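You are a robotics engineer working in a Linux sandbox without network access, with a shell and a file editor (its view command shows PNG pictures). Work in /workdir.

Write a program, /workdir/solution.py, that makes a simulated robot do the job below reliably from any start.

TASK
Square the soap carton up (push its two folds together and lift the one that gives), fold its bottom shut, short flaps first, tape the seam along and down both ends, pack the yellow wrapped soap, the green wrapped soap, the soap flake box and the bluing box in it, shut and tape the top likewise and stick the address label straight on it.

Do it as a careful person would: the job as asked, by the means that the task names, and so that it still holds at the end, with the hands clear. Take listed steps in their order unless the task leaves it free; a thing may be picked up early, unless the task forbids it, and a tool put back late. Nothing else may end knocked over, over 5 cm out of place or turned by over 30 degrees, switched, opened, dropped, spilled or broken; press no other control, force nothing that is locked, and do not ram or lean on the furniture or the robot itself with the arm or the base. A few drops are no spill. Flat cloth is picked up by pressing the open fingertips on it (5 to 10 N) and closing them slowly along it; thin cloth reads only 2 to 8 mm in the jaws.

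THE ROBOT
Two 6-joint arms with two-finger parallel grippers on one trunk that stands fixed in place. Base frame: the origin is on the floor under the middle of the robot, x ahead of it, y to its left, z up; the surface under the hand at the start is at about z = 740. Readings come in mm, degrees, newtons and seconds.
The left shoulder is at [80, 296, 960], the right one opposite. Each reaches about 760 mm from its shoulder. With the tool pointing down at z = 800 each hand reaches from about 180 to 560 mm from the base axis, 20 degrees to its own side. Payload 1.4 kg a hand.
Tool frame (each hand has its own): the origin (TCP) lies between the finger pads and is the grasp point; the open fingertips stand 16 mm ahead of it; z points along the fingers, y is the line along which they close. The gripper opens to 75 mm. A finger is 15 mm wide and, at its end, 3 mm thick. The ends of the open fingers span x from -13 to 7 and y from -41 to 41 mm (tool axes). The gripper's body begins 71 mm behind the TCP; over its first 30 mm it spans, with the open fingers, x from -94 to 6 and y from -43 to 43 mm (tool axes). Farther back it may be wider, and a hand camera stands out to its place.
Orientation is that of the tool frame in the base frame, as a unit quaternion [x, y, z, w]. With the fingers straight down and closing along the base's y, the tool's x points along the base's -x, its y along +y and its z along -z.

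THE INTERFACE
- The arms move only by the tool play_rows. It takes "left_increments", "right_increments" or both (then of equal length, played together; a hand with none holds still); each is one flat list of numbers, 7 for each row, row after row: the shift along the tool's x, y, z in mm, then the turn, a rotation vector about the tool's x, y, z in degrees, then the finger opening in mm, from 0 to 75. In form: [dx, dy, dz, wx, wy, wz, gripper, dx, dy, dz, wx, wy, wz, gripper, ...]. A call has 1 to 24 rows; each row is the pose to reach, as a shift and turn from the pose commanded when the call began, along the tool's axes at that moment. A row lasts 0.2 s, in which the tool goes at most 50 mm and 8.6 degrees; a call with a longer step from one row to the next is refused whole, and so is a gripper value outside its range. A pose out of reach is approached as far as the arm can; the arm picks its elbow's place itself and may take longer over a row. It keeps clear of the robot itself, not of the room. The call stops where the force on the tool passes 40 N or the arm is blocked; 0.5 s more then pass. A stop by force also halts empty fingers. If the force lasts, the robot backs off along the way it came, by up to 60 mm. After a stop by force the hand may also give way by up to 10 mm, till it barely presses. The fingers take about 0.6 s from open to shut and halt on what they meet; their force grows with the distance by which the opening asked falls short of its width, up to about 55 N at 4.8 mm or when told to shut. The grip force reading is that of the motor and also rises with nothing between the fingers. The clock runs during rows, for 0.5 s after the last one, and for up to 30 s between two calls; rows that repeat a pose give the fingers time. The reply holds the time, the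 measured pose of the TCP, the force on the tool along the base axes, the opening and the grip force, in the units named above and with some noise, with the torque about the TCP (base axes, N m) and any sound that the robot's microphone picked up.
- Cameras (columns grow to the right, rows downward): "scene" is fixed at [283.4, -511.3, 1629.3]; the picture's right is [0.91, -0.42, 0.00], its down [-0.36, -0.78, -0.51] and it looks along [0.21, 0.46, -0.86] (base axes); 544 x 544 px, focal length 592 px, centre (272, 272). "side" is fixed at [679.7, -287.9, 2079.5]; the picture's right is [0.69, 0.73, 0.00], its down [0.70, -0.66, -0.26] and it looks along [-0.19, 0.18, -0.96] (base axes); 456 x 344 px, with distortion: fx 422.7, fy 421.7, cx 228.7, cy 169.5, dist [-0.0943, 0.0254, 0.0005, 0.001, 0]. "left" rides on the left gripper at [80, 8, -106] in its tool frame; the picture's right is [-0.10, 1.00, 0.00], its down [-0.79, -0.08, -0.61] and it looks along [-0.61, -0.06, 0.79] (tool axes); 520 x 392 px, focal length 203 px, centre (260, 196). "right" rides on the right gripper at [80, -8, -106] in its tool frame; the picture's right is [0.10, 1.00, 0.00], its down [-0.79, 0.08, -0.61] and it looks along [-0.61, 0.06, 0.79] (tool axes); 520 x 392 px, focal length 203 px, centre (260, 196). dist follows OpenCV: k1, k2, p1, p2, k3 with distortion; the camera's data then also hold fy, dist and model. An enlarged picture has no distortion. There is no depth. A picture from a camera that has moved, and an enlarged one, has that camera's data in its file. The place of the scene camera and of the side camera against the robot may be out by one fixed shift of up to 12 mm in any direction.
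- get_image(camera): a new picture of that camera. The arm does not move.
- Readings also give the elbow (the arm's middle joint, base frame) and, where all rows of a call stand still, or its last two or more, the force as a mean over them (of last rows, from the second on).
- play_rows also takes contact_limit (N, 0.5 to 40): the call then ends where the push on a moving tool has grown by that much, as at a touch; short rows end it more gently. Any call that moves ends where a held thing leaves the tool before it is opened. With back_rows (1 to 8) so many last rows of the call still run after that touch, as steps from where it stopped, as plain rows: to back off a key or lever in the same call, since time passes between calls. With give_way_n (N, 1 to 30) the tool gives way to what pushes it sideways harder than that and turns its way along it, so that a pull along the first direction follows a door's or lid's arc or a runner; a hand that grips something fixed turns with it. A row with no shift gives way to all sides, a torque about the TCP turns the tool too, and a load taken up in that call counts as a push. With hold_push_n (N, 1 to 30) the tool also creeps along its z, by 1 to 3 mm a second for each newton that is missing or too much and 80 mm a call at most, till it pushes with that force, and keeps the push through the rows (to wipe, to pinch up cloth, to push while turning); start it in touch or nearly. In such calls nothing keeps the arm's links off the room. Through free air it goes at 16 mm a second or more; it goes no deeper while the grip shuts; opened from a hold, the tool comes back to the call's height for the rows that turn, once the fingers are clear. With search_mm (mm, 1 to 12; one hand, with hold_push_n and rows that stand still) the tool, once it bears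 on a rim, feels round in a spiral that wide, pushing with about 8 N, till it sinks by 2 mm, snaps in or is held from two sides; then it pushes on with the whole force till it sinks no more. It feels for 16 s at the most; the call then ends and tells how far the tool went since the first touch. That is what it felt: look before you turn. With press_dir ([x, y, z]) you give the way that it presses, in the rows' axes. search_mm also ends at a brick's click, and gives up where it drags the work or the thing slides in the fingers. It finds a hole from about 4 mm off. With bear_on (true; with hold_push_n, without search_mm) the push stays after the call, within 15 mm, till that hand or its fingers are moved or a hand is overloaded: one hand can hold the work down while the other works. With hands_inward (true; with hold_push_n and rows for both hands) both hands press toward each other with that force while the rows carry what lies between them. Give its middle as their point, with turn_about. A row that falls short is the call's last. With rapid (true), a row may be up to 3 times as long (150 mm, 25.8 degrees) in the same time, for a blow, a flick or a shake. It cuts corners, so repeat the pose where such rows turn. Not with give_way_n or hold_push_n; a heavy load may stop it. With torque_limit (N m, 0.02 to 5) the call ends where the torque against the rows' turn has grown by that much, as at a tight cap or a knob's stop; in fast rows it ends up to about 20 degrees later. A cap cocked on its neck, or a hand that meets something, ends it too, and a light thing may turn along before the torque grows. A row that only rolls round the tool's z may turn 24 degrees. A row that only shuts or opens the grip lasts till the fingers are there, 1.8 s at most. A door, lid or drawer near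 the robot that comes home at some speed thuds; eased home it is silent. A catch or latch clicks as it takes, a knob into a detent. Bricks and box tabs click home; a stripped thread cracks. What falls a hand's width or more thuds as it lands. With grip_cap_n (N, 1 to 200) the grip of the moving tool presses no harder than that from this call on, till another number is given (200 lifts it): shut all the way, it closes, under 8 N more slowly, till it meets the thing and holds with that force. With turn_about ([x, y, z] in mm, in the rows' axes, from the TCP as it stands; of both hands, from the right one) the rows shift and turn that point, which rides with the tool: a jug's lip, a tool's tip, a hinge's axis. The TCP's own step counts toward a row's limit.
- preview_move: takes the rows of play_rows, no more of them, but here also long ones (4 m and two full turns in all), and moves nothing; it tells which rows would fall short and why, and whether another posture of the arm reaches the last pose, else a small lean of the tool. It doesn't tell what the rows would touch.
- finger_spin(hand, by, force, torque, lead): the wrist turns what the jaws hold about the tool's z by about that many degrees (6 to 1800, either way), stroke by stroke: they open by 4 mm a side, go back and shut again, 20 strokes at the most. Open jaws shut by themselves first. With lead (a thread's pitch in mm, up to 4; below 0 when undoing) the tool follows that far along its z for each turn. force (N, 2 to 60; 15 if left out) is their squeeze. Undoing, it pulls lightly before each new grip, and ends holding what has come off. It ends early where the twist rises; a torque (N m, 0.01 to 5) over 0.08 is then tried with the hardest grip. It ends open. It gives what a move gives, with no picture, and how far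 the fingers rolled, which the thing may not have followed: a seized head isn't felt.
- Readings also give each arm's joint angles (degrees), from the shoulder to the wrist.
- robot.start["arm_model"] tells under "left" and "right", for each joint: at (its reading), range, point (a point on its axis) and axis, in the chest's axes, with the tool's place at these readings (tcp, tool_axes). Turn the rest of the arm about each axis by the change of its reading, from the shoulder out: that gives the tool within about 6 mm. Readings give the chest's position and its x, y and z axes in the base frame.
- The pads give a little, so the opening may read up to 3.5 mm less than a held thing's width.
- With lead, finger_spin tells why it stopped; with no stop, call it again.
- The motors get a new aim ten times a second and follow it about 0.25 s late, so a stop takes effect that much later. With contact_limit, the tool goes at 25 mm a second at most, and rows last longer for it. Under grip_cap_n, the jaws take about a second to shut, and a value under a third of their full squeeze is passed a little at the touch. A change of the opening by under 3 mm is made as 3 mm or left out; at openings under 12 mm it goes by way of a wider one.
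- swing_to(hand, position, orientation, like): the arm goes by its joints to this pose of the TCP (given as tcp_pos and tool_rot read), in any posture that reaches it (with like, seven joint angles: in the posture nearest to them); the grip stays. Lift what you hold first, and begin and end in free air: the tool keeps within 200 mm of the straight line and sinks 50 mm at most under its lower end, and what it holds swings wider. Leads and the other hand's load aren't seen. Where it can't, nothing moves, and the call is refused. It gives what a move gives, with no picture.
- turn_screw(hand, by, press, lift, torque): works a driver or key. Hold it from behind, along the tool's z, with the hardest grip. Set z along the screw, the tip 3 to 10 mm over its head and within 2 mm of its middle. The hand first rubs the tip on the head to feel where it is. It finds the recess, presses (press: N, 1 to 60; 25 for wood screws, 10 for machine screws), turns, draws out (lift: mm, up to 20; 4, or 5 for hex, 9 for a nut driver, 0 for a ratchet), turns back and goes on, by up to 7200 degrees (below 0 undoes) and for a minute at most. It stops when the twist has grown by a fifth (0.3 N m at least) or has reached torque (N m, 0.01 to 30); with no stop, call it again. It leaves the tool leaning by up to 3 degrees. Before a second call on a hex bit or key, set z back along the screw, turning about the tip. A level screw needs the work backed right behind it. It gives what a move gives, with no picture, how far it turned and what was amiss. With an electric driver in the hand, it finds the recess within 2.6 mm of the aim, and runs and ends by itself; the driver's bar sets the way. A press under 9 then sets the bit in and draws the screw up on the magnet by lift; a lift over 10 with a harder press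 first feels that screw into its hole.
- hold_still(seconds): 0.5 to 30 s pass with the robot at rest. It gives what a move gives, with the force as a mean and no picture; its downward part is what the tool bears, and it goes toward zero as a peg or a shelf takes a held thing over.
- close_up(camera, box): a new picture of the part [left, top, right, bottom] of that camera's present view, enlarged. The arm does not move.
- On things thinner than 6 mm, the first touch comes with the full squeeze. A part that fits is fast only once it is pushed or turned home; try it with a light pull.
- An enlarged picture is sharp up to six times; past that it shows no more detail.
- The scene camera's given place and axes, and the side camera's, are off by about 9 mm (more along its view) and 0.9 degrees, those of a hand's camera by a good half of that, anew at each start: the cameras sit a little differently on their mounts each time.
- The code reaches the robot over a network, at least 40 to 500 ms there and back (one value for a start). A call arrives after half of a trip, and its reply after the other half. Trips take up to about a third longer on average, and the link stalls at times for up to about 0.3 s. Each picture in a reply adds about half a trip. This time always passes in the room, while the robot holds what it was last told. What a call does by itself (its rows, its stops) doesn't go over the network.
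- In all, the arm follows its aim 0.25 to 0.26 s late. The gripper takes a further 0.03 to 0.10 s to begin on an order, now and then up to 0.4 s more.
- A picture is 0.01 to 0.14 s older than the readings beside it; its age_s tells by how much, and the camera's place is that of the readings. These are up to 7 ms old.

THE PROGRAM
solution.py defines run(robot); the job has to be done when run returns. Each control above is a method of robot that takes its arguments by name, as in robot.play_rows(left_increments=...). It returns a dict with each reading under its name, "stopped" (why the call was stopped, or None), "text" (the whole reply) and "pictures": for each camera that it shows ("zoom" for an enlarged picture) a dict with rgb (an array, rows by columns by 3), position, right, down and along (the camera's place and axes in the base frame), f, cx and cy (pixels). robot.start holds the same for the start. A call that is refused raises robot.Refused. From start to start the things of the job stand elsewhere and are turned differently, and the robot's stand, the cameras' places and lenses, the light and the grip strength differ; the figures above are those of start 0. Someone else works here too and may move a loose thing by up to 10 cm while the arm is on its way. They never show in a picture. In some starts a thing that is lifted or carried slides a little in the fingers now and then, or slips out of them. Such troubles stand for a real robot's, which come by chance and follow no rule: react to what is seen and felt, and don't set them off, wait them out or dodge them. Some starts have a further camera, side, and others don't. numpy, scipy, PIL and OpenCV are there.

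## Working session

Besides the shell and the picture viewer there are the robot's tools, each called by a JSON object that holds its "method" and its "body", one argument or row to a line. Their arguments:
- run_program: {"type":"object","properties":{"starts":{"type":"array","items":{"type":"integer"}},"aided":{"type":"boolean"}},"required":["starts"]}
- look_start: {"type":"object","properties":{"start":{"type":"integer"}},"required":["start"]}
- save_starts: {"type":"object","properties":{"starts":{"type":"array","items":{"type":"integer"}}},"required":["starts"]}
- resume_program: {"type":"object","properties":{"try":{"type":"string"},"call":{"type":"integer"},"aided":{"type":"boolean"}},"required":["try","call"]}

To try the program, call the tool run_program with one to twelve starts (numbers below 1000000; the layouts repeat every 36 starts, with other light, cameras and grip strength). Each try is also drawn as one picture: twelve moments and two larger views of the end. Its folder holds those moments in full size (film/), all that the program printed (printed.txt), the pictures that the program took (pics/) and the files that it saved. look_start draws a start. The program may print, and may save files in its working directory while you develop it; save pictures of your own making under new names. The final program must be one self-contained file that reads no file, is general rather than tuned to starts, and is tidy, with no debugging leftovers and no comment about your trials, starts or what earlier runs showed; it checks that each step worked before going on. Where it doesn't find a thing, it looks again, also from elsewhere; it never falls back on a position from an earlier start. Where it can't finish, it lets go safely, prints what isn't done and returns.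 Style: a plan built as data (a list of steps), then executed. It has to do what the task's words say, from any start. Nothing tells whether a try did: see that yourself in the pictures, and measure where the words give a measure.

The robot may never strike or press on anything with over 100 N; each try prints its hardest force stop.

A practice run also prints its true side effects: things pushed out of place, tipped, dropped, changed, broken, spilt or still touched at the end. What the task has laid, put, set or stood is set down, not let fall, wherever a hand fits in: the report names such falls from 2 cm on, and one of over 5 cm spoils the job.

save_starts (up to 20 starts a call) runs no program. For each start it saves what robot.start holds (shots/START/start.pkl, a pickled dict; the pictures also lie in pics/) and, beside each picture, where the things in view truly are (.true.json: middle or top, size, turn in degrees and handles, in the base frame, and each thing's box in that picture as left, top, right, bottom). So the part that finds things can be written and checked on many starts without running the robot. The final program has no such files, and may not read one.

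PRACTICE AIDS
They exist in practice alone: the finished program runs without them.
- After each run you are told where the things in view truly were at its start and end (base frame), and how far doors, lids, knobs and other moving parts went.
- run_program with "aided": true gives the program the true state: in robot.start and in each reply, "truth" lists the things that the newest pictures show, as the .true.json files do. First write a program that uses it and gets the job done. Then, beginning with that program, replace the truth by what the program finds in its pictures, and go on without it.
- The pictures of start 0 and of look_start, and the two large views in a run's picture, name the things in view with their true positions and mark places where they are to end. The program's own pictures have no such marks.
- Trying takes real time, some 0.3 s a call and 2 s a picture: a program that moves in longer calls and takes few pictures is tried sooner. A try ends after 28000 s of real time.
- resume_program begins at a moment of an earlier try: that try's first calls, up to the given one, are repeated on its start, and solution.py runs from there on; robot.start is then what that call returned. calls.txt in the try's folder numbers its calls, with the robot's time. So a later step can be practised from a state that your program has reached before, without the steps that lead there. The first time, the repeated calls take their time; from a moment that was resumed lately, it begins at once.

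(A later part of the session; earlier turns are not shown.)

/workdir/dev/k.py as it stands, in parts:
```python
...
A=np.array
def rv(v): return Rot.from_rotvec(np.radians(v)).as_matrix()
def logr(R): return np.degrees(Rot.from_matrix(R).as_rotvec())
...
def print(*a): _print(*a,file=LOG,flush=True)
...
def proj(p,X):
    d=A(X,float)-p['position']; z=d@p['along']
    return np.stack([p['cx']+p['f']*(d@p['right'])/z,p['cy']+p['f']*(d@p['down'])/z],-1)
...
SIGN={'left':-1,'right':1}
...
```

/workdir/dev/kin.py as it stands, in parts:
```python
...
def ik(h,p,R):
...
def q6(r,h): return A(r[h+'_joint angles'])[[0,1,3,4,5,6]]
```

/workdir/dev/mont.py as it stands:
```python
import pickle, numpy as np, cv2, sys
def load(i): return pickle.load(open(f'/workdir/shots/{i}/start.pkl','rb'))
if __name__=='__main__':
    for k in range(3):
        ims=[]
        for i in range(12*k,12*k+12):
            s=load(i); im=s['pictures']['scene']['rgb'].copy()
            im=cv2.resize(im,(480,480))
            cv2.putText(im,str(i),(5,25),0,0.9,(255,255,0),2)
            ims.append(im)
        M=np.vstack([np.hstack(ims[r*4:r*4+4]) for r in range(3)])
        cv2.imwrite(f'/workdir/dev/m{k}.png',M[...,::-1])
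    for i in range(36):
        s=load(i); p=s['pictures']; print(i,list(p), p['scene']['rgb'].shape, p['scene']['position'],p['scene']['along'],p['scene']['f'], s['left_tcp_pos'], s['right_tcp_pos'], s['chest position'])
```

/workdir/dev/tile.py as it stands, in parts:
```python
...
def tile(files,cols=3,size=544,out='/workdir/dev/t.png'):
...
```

View /workdir/dev/t.png

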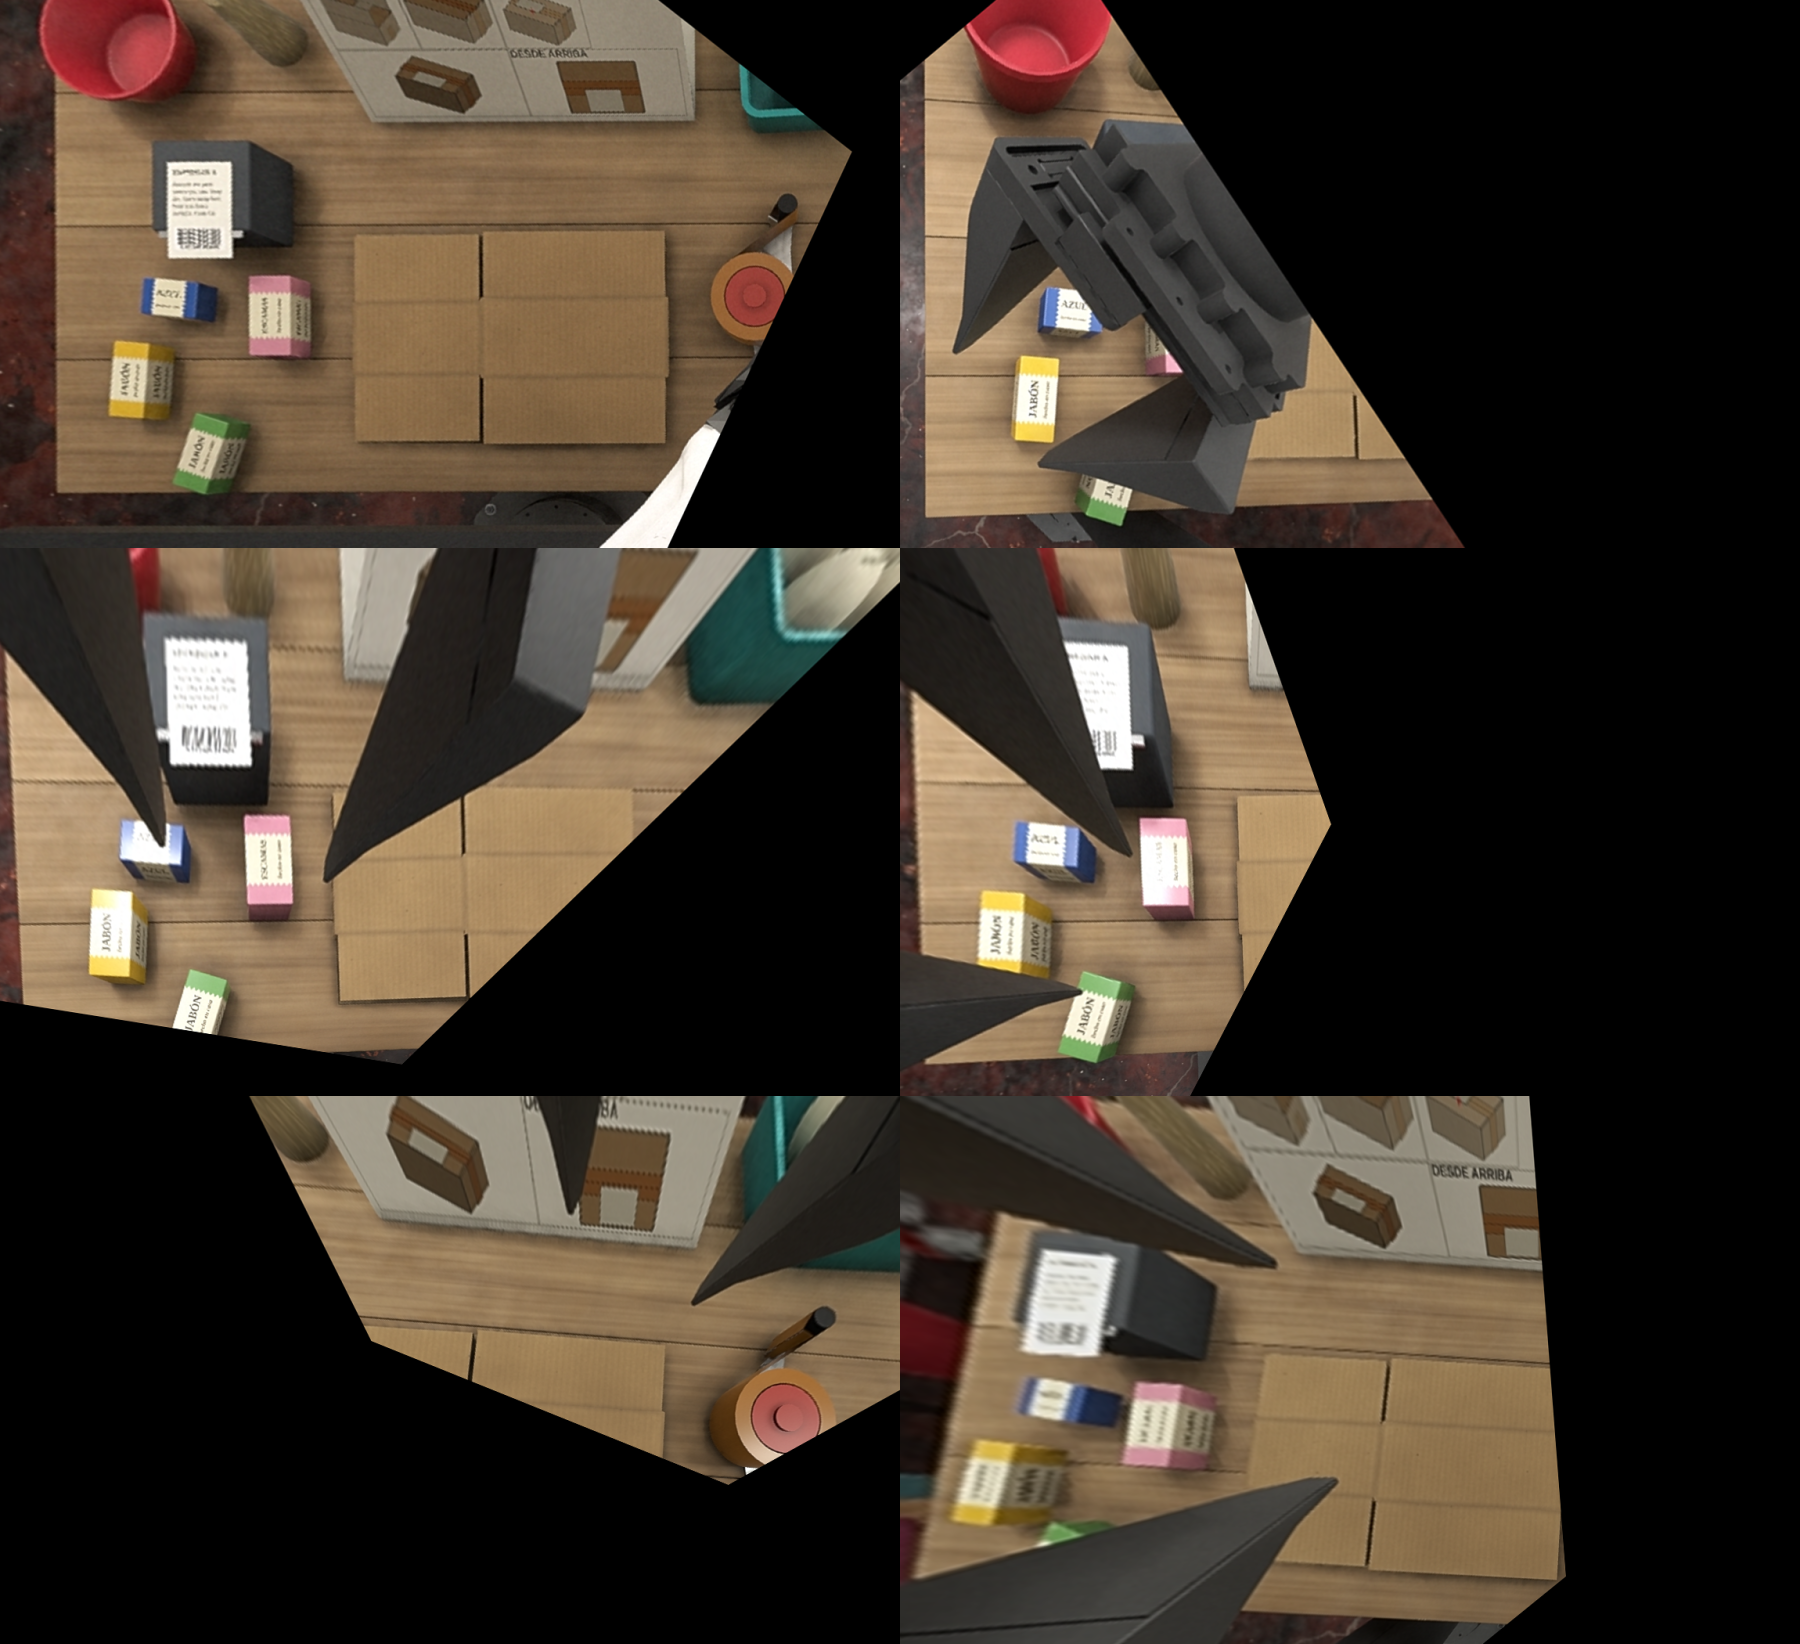

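View /workdir/dev/t2.png

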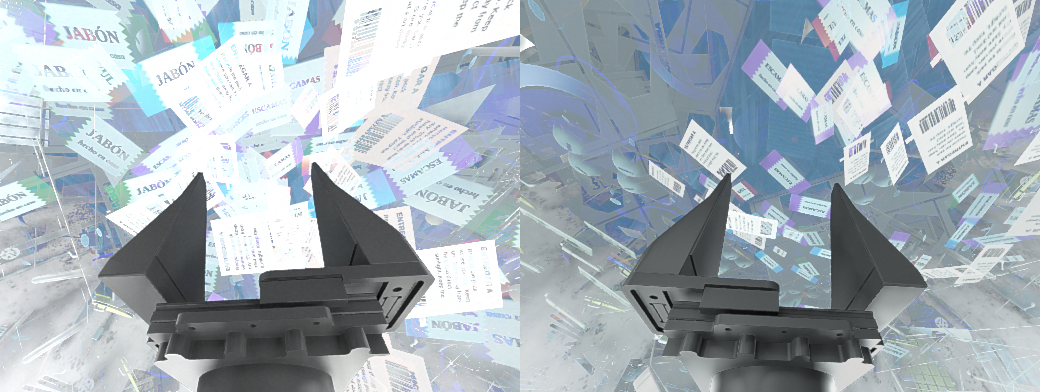

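```bash
cd /workdir/dev; cat > ba.py <<'E'
from k import *
import builtins,sys; print=builtins.print
import scipy.sparse as sp
def gmask(cam,shape):
    m=np.full(shape[:2],255,np.uint8)
    if cam in SIGN:
        for poly in ([[85,290],[120,225],[195,155],[222,165],[222,290]],[[298,290],[298,155],[325,150],[415,225],[448,280],[440,300]],[[85,260],[450,260],[440,340],[410,392],[130,392],[110,320]]):
            cv2.fillPoly(m,[A(poly)],0)
    return m
def feats(p,cam,z=760,res=1.3,x0=120,x1=950,y0=-750,y1=520):
    X,Y=np.meshgrid(np.arange(x1,x0,-res),np.arange(y1,y0,-res),indexing='ij')
    P=np.stack([X,Y,np.full_like(X,z)],-1); u=proj(p,P).astype(np.float32)-.5
    dep=(P-p['position'])@p['along']; u[dep<10]=-9
    g=cv2.cvtColor(p['rgb'],cv2.COLOR_RGB2GRAY)
    o=cv2.remap(g,u[...,0],u[...,1],cv2.INTER_CUBIC,borderMode=cv2.BORDER_REPLICATE)
    m=cv2.remap(gmask(cam,g.shape),u[...,0],u[...,1],cv2.INTER_NEAREST); m[dep/p['f']>2.8]=0
    m=cv2.erode(m,np.ones((9,9)))
    sift=cv2.SIFT_create(contrastThreshold=0.008,edgeThreshold=12)
    k=sift.detect(o,m); kk={}
    for a in k: a.angle=0; kk[a.pt]=a
    k=sorted(kk.values(),key=lambda a:-a.response)[:1500]
    k,d=sift.compute(o,k)
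    if d is None: return np.zeros((0,2)),np.zeros((0,2)),np.zeros((0,128),np.float32)
    pt=A([a.pt for a in k])-.25; W=np.c_[x1-pt[:,1]*res,y1-pt[:,0]*res,np.full(len(pt),z)]
    d=np.sqrt(d/(d.sum(1,keepdims=True)+1e-6))
    return proj(p,W),W[:,:2],d
def tracks(F):
    par={}
    def find(a):
        while par.setdefault(a,a)!=a: par[a]=par[par[a]]; a=par[a]
        return a
    for i in range(len(F)):
        for j in range(i):
            a,b=F[i],F[j]
            if min(len(a[0]),len(b[0]))<10: continue
            D=2-2*a[2]@b[2].T; D[np.linalg.norm(a[1][:,None]-b[1][None],axis=2)>130]=9
            k=D.argmin(1); r=np.arange(len(k)); d1=D[r,k].copy(); mut=D.argmin(0)[k]==r; D[r,k]=9
            ok=mut&(d1<.6*D.min(1))&(d1<.25); r=r[ok];k=k[ok]
            if len(r)<12: continue
            def nrm(p,u): return (u-[p['cx'],p['cy']])/p['f']
            E,inl=cv2.findEssentialMat(nrm(a[3],a[0][r]),nrm(b[3],b[0][k]),np.eye(3),cv2.RANSAC,.999,1./203)
            if E is None or inl.sum()<12: continue
            for x,y in zip(r[inl[:,0]>0],k[inl[:,0]>0]): par[find((i,x))]=find((j,y))
    T={}
    for a in list(par): T.setdefault(find(a),[]).append(a)
    T=[t for t in T.values() if len({a[0] for a in t})==len(t) and len(t)>=3]
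    ci=A([a[0] for t in T for a in t]); pi=A([n for n,t in enumerate(T) for a in t]); uv=A([F[a[0]][0][a[1]] for t in T for a in t])
    X=A([list(np.mean([F[a[0]][1][a[1]] for a in t],0))+[760] for t in T])
    return ci,pi,uv,X
def cam_pose(p): return A(p['position'],float),np.c_[p['right'],p['down'],p['along']]
def bundle(model,x,sig,K,ci,pi,uv,X,scales=(20,20,8,8,4,2,2,1,1,1,.7,.7,.7,.7,.7),zprior=None):
    x=x.copy();X=X.copy();n=len(x);m=len(X);N=len(ci)
    for c in scales:
        P,R=model(x)
        J=np.zeros((len(P),6,n))
        for k in range(n):
            y=x.copy();y[k]+=1e-3;P2,R2=model(y); J[:,:3,k]=(P2-P)/1e-3
            dR=R2@R.transpose(0,2,1); J[:,3:,k]=np.stack([dR[:,2,1]-dR[:,1,2],dR[:,0,2]-dR[:,2,0],dR[:,1,0]-dR[:,0,1]],1)/2e-3
        d=X[pi]-P[ci]; Y=np.einsum('nji,nj->ni',R[ci],d); f=K[ci,0]; z=np.maximum(Y[:,2],20)
        e=K[ci,1:]+f[:,None]*Y[:,:2]/z[:,None]-uv
        D=np.zeros((N,2,3));D[:,0,0]=D[:,1,1]=f/z;D[:,:,2]=-f[:,None]*Y[:,:2]/z[:,None]**2
        JX=D@R[ci].transpose(0,2,1); Jc=np.concatenate([-JX,np.cross(JX,d[:,None,:])],2)
        w=1/np.sqrt(1+(e**2).sum(1)/c**2)/max(.5,c/2)
        Jp=(Jc@J[ci])*w[:,None,None];JX=JX*w[:,None,None];ew=e*w[:,None]
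        V=np.zeros((m,3,3));np.add.at(V,pi,JX.transpose(0,2,1)@JX);gX=np.zeros((m,3));np.add.at(gX,pi,np.einsum('nij,ni->nj',JX,ew))
        zs=np.full(m,30. if c>3 else 300.); z0=np.full(m,760.)
        if zprior is not None and c<3: z0,zs=zprior(X)
        V+=np.eye(3)*1e-6;V[:,2,2]+=1/zs**2;gX[:,2]+=(X[:,2]-z0)/zs**2
        Wm=np.zeros((m,3,n));np.add.at(Wm,pi,JX.transpose(0,2,1)@Jp)
        Jf=Jp.reshape(-1,n);Vi=np.linalg.inv(V);VW=Vi@Wm
        H=Jf.T@Jf+np.diag(1/sig**2)-Wm.reshape(-1,n).T@VW.reshape(-1,n)
        g=Jf.T@ew.ravel()+x/sig**2-VW.reshape(-1,n).T@gX.ravel()
        dx=-np.linalg.solve(H,g);x+=dx;X-=np.einsum('nij,nj->ni',Vi,gX+Wm@dx)
    return x,X,np.linalg.norm(e,axis=1),H
if __name__=='__main__':
    run=sys.argv[1]
    S=[s for s in pickle.load(open(f'../runs/{run}/shots.pkl','rb')) if s['cam']!='side']
    t=time.time();F=[feats(s['pic'],s['cam'])+(s['pic'],) for s in S]; print(time.time()-t,[len(f[0]) for f in F])
    ci,pi,uv,X=tracks(F); print(time.time()-t,len(X),np.bincount(ci))
    pickle.dump((ci,pi,uv,X),open(run+'.trk','wb'))
E
python3 ba.py 007_start0; python3 ba.py 007_start21
```

```text
39.335739612579346 [1500, 1303, 1125, 1266, 1500, 1500, 1500, 1500, 1441, 1247, 1117, 1337, 1168, 1389, 1397, 1323, 1500, 1500, 1339, 1169, 1500, 1253, 1500, 1494, 1146, 1226, 1367, 1222, 1101, 1292, 1500, 1497, 1474, 1226, 1068, 1500, 1500, 1500, 1296, 1500, 1500, 939, 895, 1500, 1262]
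217.03632068634033 2676 [270 118 275 305 365 329 333 280 333 322 229 241 196 305 255 314 255 264
 234 243 264 245 310 411 233 276 261 268 248 336 383 319 360 314 307 434
 437 394 372 454 369 303 255 377 229]
31.822415590286255 [1500, 1194, 1500, 1500, 1500, 1500, 1500, 1500, 1500, 1393, 1500, 1500, 1500, 1320, 1425, 1392, 1500, 1500, 1500, 1187, 1500, 1500, 1500, 1500, 1500, 1500, 1500, 1500, 1500, 1500, 1500, 1500, 1500, 1500, 1500, 1500, 1500, 1500, 1500, 1500, 1500, 1500, 1393, 1500, 1500]
297.54026770591736 2913 [156 296 412 313 310 366 339 274 285 306 231 459 184 298 317 279 271 307
 394 486 273 274 401 270 180 216 267 211 143 187 205 216 215 217 212 318
 304 261 325 396 359 360 201 257 140]
```

```bash
cd /workdir/dev; cat > ba2.py <<'E'
from ba import *
np.set_printoptions(linewidth=200,suppress=True,precision=2)
run=sys.argv[1]
S=[s for s in pickle.load(open(f'../runs/{run}/shots.pkl','rb')) if s['cam']!='side']
ci,pi,uv,X=pickle.load(open(run+'.trk','rb'))
P0=A([cam_pose(s['pic'])[0] for s in S]);R0=A([cam_pose(s['pic'])[1] for s in S]);K=A([[s['pic'][k] for k in('f','cx','cy')] for s in S])
def free(x):
    x=x.reshape(-1,6); return P0+x[:,:3],Rot.from_rotvec(np.radians(x[:,3:])).as_matrix()@R0
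sig=np.tile([8,8,8,4,4,4.],len(S)); sig[:6]=[8,8,8,.5,.5,.5]
x,X,e,H=bundle(free,np.zeros(len(sig)),sig,K,ci,pi,uv,X)
print(np.percentile(e,[25,50,75,90]))
P,R=free(x)
print(np.histogram(X[:,2],np.arange(720,830,3)))
pickle.dump((P,R,X,e),open(run+'.free','wb'))
for i,s in enumerate(S):
    if s['cam'] in SIGN:
        h=s['cam'];q=q6(s['read'],h);tp=A(s['read'][h+'_tcp_pos']);TR=Rot.from_quat(s['read'][h+'_tool_rot']).as_matrix()
        dR=R[i]@R0[i].T; tt=P[i]+dR@(tp-P0[i])
        print(h[0],q.round(0),'tcp',(tt-tp).round(1),'rot(tool)',(TR.T@logr(dR)).round(1),np.median(e[ci==i]).round(2))
    else: print(x[6*i:6*i+6])
E
time python3 ba2.py 007_start0
```

```text
[0.16 0.31 0.72 2.01]
(array([  4,   5,  14,  23,  51, 181, 297, 254, 259, 183, 239, 267,  57,  28,  21,  24,  30,  30,  64,  26,  63,  56,  27,  27,  23,  24,  14,  16,  13,  17,  21,  88,  81,  10,  12,   8]), array([720, 723, 726, 729, 732, 735, 738, 741, 744, 747, 750, 753, 756, 759, 762, 765, 768, 771, 774, 777, 780, 783, 786, 789, 792, 795, 798, 801, 804, 807, 810, 813, 816, 819, 822, 825, 828]))
[-0.45 -4.42  5.21  0.57  1.14  0.08]
l [  6.  28.  91.  82. 113. -42.] tcp [ 3.8 -9.1 -7.4] rot(tool) [ 1.8 -2.5  1. ] 0.31
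l [ 28.  18. 103.  65. 125. -22.] tcp [ 4.7 -8.6 -4.9] rot(tool) [ 3.  -1.   1.5] 0.34
l [ 46.  37.  78.  80. 124.   8.] tcp [ 4.3 -5.9 -6. ] rot(tool) [3.6 0.4 1.3] 0.34
l [ 32.  11.  99.  69. 104.  28.] tcp [ 6.1 -6.3  1.7] rot(tool) [2.8 1.2 1.8] 0.35
l [-12.  13. 111.  57.  59.  46.] tcp [4.  2.5 4.4] rot(tool) [2.4 0.6 2.7] 0.37
l [10. 27. 84. 46. 53. 66.] tcp [2.4 5.7 1.7] rot(tool) [1.6 1.4 2.5] 0.36
l [ 5. 33. 88. 47. 56. 89.] tcp [-2.4  4.2  2.7] rot(tool) [1.  2.3 2.6] 0.29
l [ 27.   3. 116.  59.  97.  95.] tcp [ 0.4 -0.8  5. ] rot(tool) [0.3 3.  1.6] 0.39
l [  6. -16. 145.  16.  77.  98.] tcp [-3.1  0.2  6.4] rot(tool) [0.5 2.1 2.7] 0.39
l [ 21.  29. 106. -10.  60. 102.] tcp [-2.8  9.1 -0.1] rot(tool) [0.1 1.9 2.7] 0.34
l [-21. -15. 119.  62.  94.  69.] tcp [ 2.5 -1.   8. ] rot(tool) [1.9 1.5 2.1] 0.3
l [ 18.  11. 109.  48.  78. -44.] tcp [ 6.2 -9.   5.6] rot(tool) [ 0.9 -2.   1.9] 0.4
l [ 24.   3. 116.  44.  84. -68.] tcp [  2.5 -12.4   5.1] rot(tool) [ 0.2 -2.3  1.8] 0.33
l [ 25.  13. 103.  58.  79. -69.] tcp [  2.9 -12.2   3.6] rot(tool) [-0.1 -2.4  1.8] 0.34
l [ 20.  15. 100.  55.  85. -70.] tcp [  2.4 -13.7   2.8] rot(tool) [ 0.1 -2.4  2. ] 0.3
l [ 11.  17.  86.  52.  77. -95.] tcp [  0.7 -12.8   4.6] rot(tool) [-0.8 -1.8  2.3] 0.33
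l [ 35.  25.  72.  52.  81. -89.] tcp [-1.1 -9.5  1.2] rot(tool) [-0.5 -2.2  1.9] 0.32
l [ 19.  38.  76.  80. 123. -74.] tcp [ -0.8 -10.  -10.9] rot(tool) [ 0.5 -3.   1.5] 0.38
l [ 20.  18. 111.  62. 127. -70.] tcp [-0.6 -9.3 -8.5] rot(tool) [ 1.  -2.9  1.2] 0.38
l [  5. -15. 124.  52. 108. -64.] tcp [  8.3 -14.2   3.3] rot(tool) [ 0.5 -2.1  2.1] 0.35
l [ 12. -26. 144.  32.  87. -90.] tcp [  1.9 -14.3   8.4] rot(tool) [-0.9 -1.6  2. ] 0.35
l [ 61.   4. 116.  40. 109. -66.] tcp [ -2.2 -12.2  -0.5] rot(tool) [ 1.1 -2.8  1.5] 0.36
r [-28.  18.  88.  82.  65.  13.] tcp [-2.  -2.5 -6.6] rot(tool) [ 0.1 -2.3 -5.6] 0.28
r [-4. 36. 73. 59. 84. 25.] tcp [-3.7  3.2 -2.1] rot(tool) [-0.9 -1.8 -4.6] 0.27
r [12. 22. 96. 80. 77. -2.] tcp [ 4.   1.3 -5.1] rot(tool) [ 0.4 -3.  -5.2] 0.29
r [-3. 28. 89. 76. 80. -4.] tcp [ 1.8  1.4 -5.2] rot(tool) [ 0.4 -2.6 -5.2] 0.28
r [ -7.   8. 108.  46.  86. -29.] tcp [3.3 0.9 2.6] rot(tool) [ 1.2 -2.1 -4.5] 0.24
r [ 14.  15.  99.  58. 101. -59.] tcp [7.2 5.  2.9] rot(tool) [ 2.3 -1.9 -3.6] 0.22
r [ 16.  -4. 105.  56.  89. -74.] tcp [8.9 4.6 8. ] rot(tool) [ 2.8 -1.  -4. ] 0.26
r [ 26.  19.  72.  70.  91. -86.] tcp [8.4 8.4 5.5] rot(tool) [ 3.1 -0.8 -3.9] 0.29
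r [ 36.  40.  54.  70.  80. -85.] tcp [ 6.3 10.   4.7] rot(tool) [ 3.1 -0.5 -4.6] 0.31
r [ 30.  42.  55.  71.  84. -56.] tcp [4.9 9.2 1.8] rot(tool) [ 2.3 -1.9 -4.8] 0.26
r [  29.    5.  113.   64.  124. -102.] tcp [ 6.5 15.2  3.1] rot(tool) [ 3.2  0.  -2.9] 0.33
r [   1.  -17.  120.   66.   70. -109.] tcp [12.2  4.6  7. ] rot(tool) [ 2.8  0.7 -5.3] 0.25
r [ 14.  -8. 110.  69.  94.  44.] tcp [0.7 5.4 2.5] rot(tool) [-2.  -1.6 -4. ] 0.24
r [ 27.   5. 102.  55.  69.  57.] tcp [-2.2  4.1  2.8] rot(tool) [-2.1 -1.2 -5.1] 0.32
r [ 12.   5. 126.  38.  50.  60.] tcp [-5.5  5.   2.8] rot(tool) [-1.4 -0.7 -6.2] 0.29
r [28. 29. 85. 57. 81. 91.] tcp [-5.4  9.2  3.7] rot(tool) [-2.4  0.5 -4.6] 0.26
r [34. 30. 71. 75. 82. 83.] tcp [-4.1  8.4  2.7] rot(tool) [-2.5  0.1 -4.7] 0.26
r [35. 33. 54. 76. 82. 93.] tcp [-4.3  8.5  3.5] rot(tool) [-2.4  0.6 -4.5] 0.34
r [ 34.  33.  77.  73. 102.  62.] tcp [-5.1 10.6  0.7] rot(tool) [-2.6 -0.8 -3.9] 0.31
r [ 36.  20.  95.  72. 103. 103.] tcp [-3.6 13.9  2.1] rot(tool) [-2.6  1.4 -3.8] 0.24
r [ 46.  -9. 126.  28.  91. 105.] tcp [-6.5 10.  10.6] rot(tool) [-2.5  1.2 -3.8] 0.39
r [-12.   5.  94.  66. 100.  67.] tcp [-0.6  7.4  0.3] rot(tool) [-2.1 -0.5 -4. ] 0.28
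real	0m21.159s
user	0m16.023s
sys	0m3.659s
```

```bash
cd /workdir/dev; cat > ba3.py <<'E'
from ba import *
np.set_printoptions(linewidth=200,suppress=True,precision=2)
from scipy.optimize import least_squares
def RV(v): return Rot.from_rotvec(np.radians(v)).as_matrix()
def chain(h,Q,geo=None):
    s=SIGN[h]; n=len(Q); ax=A([[0,0,s],[0,1,0],[0,1,0],[0,1,0],[s,0,0],[0,0,s]],float)
    off=A([[60,-300*s,960],[20,0,0],[0,0,264],[-60,0,245],[0,0,73.9],[0,0,0]],float)
    p=np.zeros((n,3));R=np.tile(np.eye(3),(n,1,1));O=[];AX=[];RR=[]
    for j in range(6):
        p=p+R@(off[j]+(geo[j,:3] if geo is not None else 0))
        if geo is not None: R=R@RV(geo[j,3:])
        O.append(p);AX.append(R@ax[j]);R=R@RV(np.outer(Q[:,j]-(90 if j==4 else 0),ax[j]));RR.append(R)
    return p+R@[44,0,166.4],R,O,AX,RR
def torque(h,Q):
    p,R,O,AX,RR=chain(h,Q)
    ms=[(1,O[1]+RR[1]@[0,0,132],1.3),(2,O[2]+RR[2]@[-50,0,120],1.),(3,O[3]+RR[3]@[-50,0,60],.45),(4,O[4]+RR[4]@[0,0,10],.4),(5,O[5]+RR[5]@[0,0,75],.6)]
    T=np.zeros((len(Q),6))
    for j in range(6):
        for k,c,m in ms:
            if k>=j: T[:,j]+=(np.cross(c-O[j],[0,0,-9.81e-3*m])*AX[j]).sum(1)
    return T
CAM={'left':(A([80,8,-106.]),),'right':(A([80,-8,-106.]),)}
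def load(run):
    S=[s for s in pickle.load(open(f'../runs/{run}/shots.pkl','rb')) if s['cam']!='side']
    return S,pickle.load(open(run+'.trk','rb'))
def make(S,terms):
    P0=A([cam_pose(s['pic'])[0] for s in S]);R0=A([cam_pose(s['pic'])[1] for s in S])
    D={}
    for h in SIGN:
        I=[i for i,s in enumerate(S) if s['cam']==h]
        tp=A([S[i]['read'][h+'_tcp_pos'] for i in I]);TR=Rot.from_quat([S[i]['read'][h+'_tool_rot'] for i in I]).as_matrix()
        cp=np.einsum('nji,nj->ni',TR,P0[I]-tp).mean(0);cR=Rot.from_matrix(TR.transpose(0,2,1)@R0[I]).mean().as_matrix()
        Q=A([ik(h,P0[i]-R0[i]@cR.T@cp,R0[i]@cR.T) for i in I]); D[h]=(I,Q,torque(h,Q),cp,cR)
    SG=dict(off=[1,1,1,3,3,3],cam=[3,3,3,.4,.4,.4],sag=[0.01,.3,.3,1,1,.01],play=[.5]*6,geo=[1,1,1,.3,.3,.3]*6,scale=[1]*6,sin=[1]*12,len=[2]*5)
    sig=np.concatenate([[8,8,8,.6,.6,.6]]+[SG[t] for h in SIGN for t in terms]).astype(float)
    def split(x):
        k=6;o={}
        for h in SIGN:
            for t in terms: o[h,t]=x[k:k+len(SG[t])];k+=len(SG[t])
        return o
    def model(x):
        P=P0.copy();R=R0.copy();P[0]+=x[:3];R[0]=rv(x[3:6])@R0[0];o=split(x)
        for h,(I,Q,T,cp,cR) in D.items():
            q=Q+o[h,'off']
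            if 'sag' in terms: q=q+T*o[h,'sag']
            if 'play' in terms: q=q+np.tanh(T/.05)*o[h,'play']
            if 'scale' in terms: q=q+(Q-Q.mean(0))/90*o[h,'scale']
            if 'sin' in terms: q=q+np.sin(np.radians(Q))*o[h,'sin'][:6]+np.cos(np.radians(Q))*o[h,'sin'][6:]
            p,r=chain(h,q,o[h,'geo'].reshape(6,6) if 'geo' in terms else None)[:2]
            P[I]=p+r@(cp+o[h,'cam'][:3]);R[I]=r@rv(o[h,'cam'][3:])@cR
        return P,R
    return model,sig,split,D
if __name__=='__main__':
    run=sys.argv[1];S,(ci,pi,uv,X)=load(run);K=A([[s['pic'][k] for k in('f','cx','cy')] for s in S])
    Pf,Rf,Xf,ef=pickle.load(open(run+'.free','rb')); ok=ef<1.5; ci,pi,uv=ci[ok],pi[ok],uv[ok]; print('free',np.sqrt((ef[ok]**2).mean()))
    for terms in [x.split(',') for x in sys.argv[2:]]:
        model,sig,split,D=make(S,terms)
        x,X,e,H=bundle(model,np.zeros(len(sig)),sig,K,ci,pi,uv,Xf,scales=(20,20,4,2,1,1,1,1))
        print(terms,np.sqrt((e**2).mean()),x[:6]); sd=split(np.sqrt(np.diag(np.linalg.inv(H))))
        for k,v in split(x).items():
            if k[1]!='geo': print('  ',k,v,sd[k])
        hh=np.histogram(X[:,2],np.arange(730,762,2))[0];print(hh)
E
python3 ba2.py 007_start21 | head -3; time python3 ba3.py 007_start0 off,cam off,cam,sag off,cam,sag,play off,cam,sag,geo off,cam,sag,scale off,cam,sag,play,geo,sin
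```

```text
[0.15 0.28 0.65 2.09]
(array([  1,   1,   1,   3,   3,   2,   1,   2,   2,   1,   3,   2,   2,   3,  12,  31,  66,  64,  81,  84,  83, 125, 259, 363, 391,  56,  34,  23,  25,  25,  24,  40,  76,  93,  41,  14]), array([720, 723, 726, 729, 732, 735, 738, 741, 744, 747, 750, 753, 756, 759, 762, 765, 768, 771, 774, 777, 780, 783, 786, 789, 792, 795, 798, 801, 804, 807, 810, 813, 816, 819, 822, 825, 828]))
[-69.48 -14.42 -26.38   1.06   0.62   0.54]
free 0.4845499310582229
['off', 'cam'] 0.9913819645327518 [ 1.37 -7.91 17.25  0.14  0.42  0.68]
   ('left', 'off') [-1.7   0.57  0.55 -2.47 -3.06 -2.79] [0.01 0.02 0.03 0.03 0.01 0.38]
   ('left', 'cam') [-4.2   1.59 -3.88  0.04  0.04 -0.02] [0.09 0.8  0.06 0.01 0.01 0.38]
   ('right', 'off') [ 0.84  0.95 -0.26 -3.77  0.28 -4.08] [0.01 0.02 0.02 0.02 0.01 0.38]
   ('right', 'cam') [ 6.2  -1.02 -7.23  0.43 -0.08 -0.05] [0.08 0.86 0.07 0.01 0.01 0.38]
[ 80 186 259 256 163 123 102 112 120 146 112  47  24  20  62]
['off', 'cam', 'sag'] 0.912633601228936 [ 1.61 -6.13 13.81  0.07  0.54  0.59]
   ('left', 'off') [-1.59 -0.18  0.61 -2.5  -3.1  -2.85] [0.01 0.05 0.06 0.03 0.01 0.38]
   ('left', 'cam') [-5.5   1.65  0.55  0.01  0.23 -0.03] [0.09 0.79 0.13 0.01 0.01 0.38]
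   ('left', 'sag') [0.   0.03 0.04 0.48 1.71 0.  ] [0.01 0.   0.01 0.02 0.04 0.01]
   ('right', 'off') [ 0.76 -0.05  1.   -4.24  0.22 -4.1 ] [0.01 0.05 0.07 0.03 0.01 0.38]
   ('right', 'cam') [ 5.37 -1.01 -4.13  0.43 -0.01 -0.05] [0.09 0.86 0.16 0.01 0.01 0.38]
   ('right', 'sag') [ 0.    0.05 -0.08  0.47  0.75  0.  ] [0.01 0.   0.01 0.02 0.04 0.01]
[210 264 235 137 111 111 104 110 143 118  36  22  16  19  52]
['off', 'cam', 'sag', 'play'] 0.8617977776986778 [ 1.84 -5.06 14.69 -0.04  0.54  0.57]
   ('left', 'off') [-1.65 -0.07  0.85 -2.67 -3.11 -2.88] [0.01 0.45 0.45 0.03 0.01 0.38]
   ('left', 'cam') [-5.62  1.45  1.01 -0.01  0.23 -0.02] [0.09 0.79 0.12 0.01 0.01 0.38]
   ('left', 'sag') [ 0.    0.03 -0.05  0.5   1.02  0.  ] [0.01 0.   0.01 0.02 0.05 0.01]
   ('left', 'play') [ 0.   -0.02  0.21  0.13  0.15  0.  ] [0.5  0.45 0.45 0.   0.01 0.5 ]
   ('right', 'off') [ 0.78  0.07  1.03 -4.45  0.27 -4.07] [0.01 0.45 0.45 0.02 0.01 0.38]
   ('right', 'cam') [ 5.67 -0.94 -3.6   0.44 -0.03 -0.05] [0.09 0.86 0.15 0.01 0.01 0.38]
   ('right', 'sag') [ 0.    0.04 -0.14  0.43 -0.05  0.  ] [0.01 0.   0.01 0.02 0.05 0.01]
   ('right', 'play') [0.   0.02 0.26 0.16 0.14 0.  ] [0.5  0.45 0.45 0.01 0.01 0.5 ]
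[270 224 140 112 126 109 115 114 143  61  26  15  18  18  35]
['off', 'cam', 'sag', 'geo'] 0.8227198333106657 [-0.78 -9.32 13.21  0.28  0.53  0.28]
   ('left', 'off') [-0.96 -0.73  1.52 -2.39 -2.82 -2.72] [0.41 0.36 0.41 0.47 0.42 0.48]
   ('left', 'cam') [-4.71  1.53  0.68 -0.03  0.16 -0.02] [0.2  0.79 0.97 0.01 0.01 0.38]
   ('left', 'sag') [ 0.    0.06 -0.16  0.65  1.47  0.  ] [0.01 0.   0.02 0.03 0.07 0.01]
   ('right', 'off') [ 0.68  0.32  0.14 -4.21  0.11 -4.11] [0.41 0.35 0.41 0.47 0.42 0.48]
   ('right', 'cam') [ 4.96 -1.57 -2.99  0.34  0.02 -0.03] [0.21 0.85 0.98 0.01 0.01 0.38]
   ('right', 'sag') [0.   0.03 0.02 0.32 1.19 0.  ] [0.01 0.   0.02 0.03 0.07 0.01]
[ 95 192 282 272 159 105  82  97 122 123 156  44  19  17  23]
['off', 'cam', 'sag', 'scale'] 0.8424227641135955 [ 2.14 -4.56 10.66  0.04  0.58  0.6 ]
   ('left', 'off') [-1.46 -1.26  2.59 -3.21 -3.13 -2.7 ] [0.02 0.15 0.13 0.06 0.01 0.38]
   ('left', 'cam') [-5.33  1.7   0.31  0.02  0.22 -0.03] [0.1  0.79 0.13 0.01 0.01 0.38]
   ('left', 'sag') [ 0.    0.21 -0.28  1.01 -4.04  0.  ] [0.01 0.02 0.02 0.04 0.17 0.01]
   ('left', 'scale') [-0.02 -2.08  0.14  0.72 -3.98 -0.16] [0.02 0.24 0.04 0.06 0.12 0.01]
   ('right', 'off') [ 0.81  1.08  1.15 -4.97 -0.16 -4.08] [0.02 0.17 0.12 0.06 0.02 0.38]
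   ('right', 'cam') [ 5.16 -1.1  -4.8   0.42 -0.02 -0.04] [0.09 0.86 0.17 0.01 0.01 0.38]
   ('right', 'sag') [ 0.   -0.1   0.01  0.59 11.36  0.  ] [0.01 0.02 0.02 0.03 0.5  0.01]
   ('right', 'scale') [-0.14  1.53 -0.15  0.36  7.67  0.04] [0.02 0.27 0.04 0.06 0.35 0.01]
[274 245 149 114  98  99 127 131 131  38  31  15  20  14  19]
['off', 'cam', 'sag', 'play', 'geo', 'sin'] 0.7371233664472285 [ 2.3  -7.17  7.93  0.29  0.65  0.34]
   ('left', 'off') [-1.65 -0.42  1.05 -2.5  -2.72 -2.79] [0.41 0.59 0.57 0.48 0.42 0.48]
   ('left', 'cam') [-5.46  1.52  0.52  0.02  0.15 -0.02] [0.22 0.79 0.97 0.01 0.01 0.38]
   ('left', 'sag') [ 0.    0.1  -0.12  0.5  -8.81  0.  ] [0.01 0.07 0.05 0.09 0.33 0.01]
   ('left', 'play') [ 0.   -0.1   0.26  0.08  0.12  0.  ] [0.5  0.46 0.46 0.01 0.01 0.5 ]
   ('left', 'sin') [-0.39 -0.35 -0.07  0.35 -0.96 -0.17  0.29  0.47  0.02  0.13  4.86 -0.11] [0.03 0.51 0.07 0.08 0.06 0.01 0.03 0.1  0.12 0.11 0.16 0.02]
   ('right', 'off') [ 0.31  0.38  0.13 -6.07 -0.34 -4.19] [0.41 0.57 0.57 0.49 0.42 0.48]
   ('right', 'cam') [ 4.56 -1.54 -2.27  0.38  0.01 -0.03] [0.23 0.85 0.98 0.01 0.01 0.38]
   ('right', 'sag') [ 0.   -0.04  0.18  0.07 -1.26  0.  ] [0.01 0.06 0.05 0.08 0.73 0.01]
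   ('right', 'play') [0.   0.1  0.03 0.06 0.16 0.  ] [0.5  0.46 0.46 0.01 0.01 0.5 ]
   ('right', 'sin') [-0.15  0.1  -0.73  1.57  0.48  0.01  0.57  0.31  0.52  1.42  0.86  0.11] [0.02 0.46 0.07 0.09 0.05 0.01 0.04 0.11 0.12 0.13 0.35 0.01]
[150 269 250 248 106  87 109 128 166 133  30  14  22  13  22]
real	0m12.999s
user	0m17.168s
sys	0m1.197s
```

```bash
cd /workdir/dev; cat > tips.py <<'E'
from ba3 import *
import mont
def tips(img):
    g=cv2.resize(img.max(2).astype(np.float32),None,fx=4,fy=4,interpolation=cv2.INTER_CUBIC)
    out=[]
    for (x0,x1) in((175,245),(280,350)):
        c=g[140*4:225*4,x0*4:x1*4]
        dark=np.percentile(c[-60:],15); bg=np.median(c[:80]); m=(c<(dark+bg)/2).astype(np.uint8)
        n,l,st,_=cv2.connectedComponentsWithStats(m); k=np.bincount(l[-1][l[-1]>0]).argmax()
        ys,xs=np.nonzero(l==k); top=ys.min(); out.append([x0+(xs[ys<top+10].mean()+.5)/4,140+top/4])
    return A(out)
if __name__=='__main__':
    R={h:[] for h in SIGN};ims=[]
    for i in range(36):
        s=mont.load(i)
        for h in SIGN:
            p=s['pictures'][h]; t=tips(p['rgb']); R[h].append(t.ravel())
            if i<6:
                im=cv2.resize(p['rgb'][140:220,170:350,::-1],None,fx=3,fy=3)
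                for a in t: cv2.circle(im,(int((a[0]-170)*3),int((a[1]-140)*3)),2,(0,0,255),-1)
                ims.append(im)
    cv2.imwrite('t.png',np.vstack([np.hstack(ims[k:k+3]) for k in range(0,12,3)]))
    for h in SIGN:
        r=A(R[h]); print(h,np.median(r,0)); print(r.T.round(0))
        p=s['pictures'][h];TR=Rot.from_quat(s[h+'_tool_rot']).as_matrix();P,C=cam_pose(p);cp=TR.T@(P-s[h+'_tcp_pos']);cR=TR.T@C;print(cp,cR.round(4).tolist(),p['f'])
    print([mont.load(i)['pictures']['left']['f'] for i in range(36)])
E
python3 tips.py
```

```text
left [201.27 176.88 315.39 167.5 ]
[[199. 203. 202. 200. 204. 206. 198. 200. 200. 205. 207. 209. 204. 200. 197. 193. 207. 211. 206. 197. 211. 201. 201. 201. 199. 194. 201. 232. 196. 201. 195. 200. 201. 201. 210. 203.]
 [172. 177. 178. 176. 174. 180. 178. 176. 175. 178. 168. 181. 183. 179. 184. 180. 176. 181. 160. 176. 170. 174. 181. 178. 174. 185. 177. 170. 173. 183. 172. 176. 178. 177. 170. 177.]
 [315. 283. 315. 316. 313. 314. 321. 318. 315. 314. 316. 318. 319. 310. 307. 316. 325. 315. 313. 314. 323. 303. 310. 317. 319. 314. 286. 322. 321. 316. 314. 306. 305. 317. 320. 317.]
 [162. 140. 170. 166. 165. 171. 168. 168. 166. 171. 159. 171. 174. 169. 175. 169. 161. 173. 155. 166. 161. 218. 173. 168. 163. 174. 194. 165. 162. 172. 163. 168. 168. 165. 161. 167.]]
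[  80.01    7.51 -105.92] [[-0.097, -0.7867, -0.6097], [0.9953, -0.0763, -0.0599], [0.0007, -0.6126, 0.7904]] 203.3
right [205.47 165.88 320.28 175.88]
[[208. 206. 203. 216. 205. 193. 211. 199. 187. 198. 202. 211. 225. 207. 206. 209. 204. 210. 221. 210. 182. 203. 195. 200. 204. 205. 226. 203. 209. 206. 200. 209. 195. 207. 211. 205.]
 [173. 140. 160. 169. 172. 160. 166. 165. 141. 162. 165. 176. 140. 166. 156. 170. 170. 176. 140. 169. 140. 176. 166. 172. 171. 162. 143. 159. 167. 168. 176. 172. 166. 165. 171. 158.]
 [319. 311. 311. 321. 317. 337. 342. 320. 332. 308. 322. 320. 328. 341. 326. 320. 326. 322. 322. 326. 333. 323. 312. 315. 317. 314. 319. 312. 349. 313. 331. 317. 318. 317. 315. 323.]
 [170. 176. 169. 178. 181. 168. 156. 176. 170. 172. 175. 186. 186. 165. 167. 180. 180. 186. 170. 176. 162. 186. 176. 183. 181. 172. 174. 169. 150. 177. 178. 182. 176. 176. 180. 167.]]
[  79.64   -8.4  -106.71] [[0.0974, -0.786, -0.6106], [0.9953, 0.0772, 0.0595], [0.0003, -0.6134, 0.7898]] 203.3
[203.3, 203.3, 203.3, 203.3, 203.3, 203.3, 203.3, 203.3, 203.3, 203.3, 203.3, 203.3, 203.3, 203.3, 203.3, 203.3, 203.3, 203.3, 203.3, 203.3, 203.3, 203.3, 203.3, 203.3, 203.3, 203.3, 203.3, 203.3, 203.3, 203.3, 203.3, 203.3, 203.3, 203.3, 203.3, 203.3]
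```

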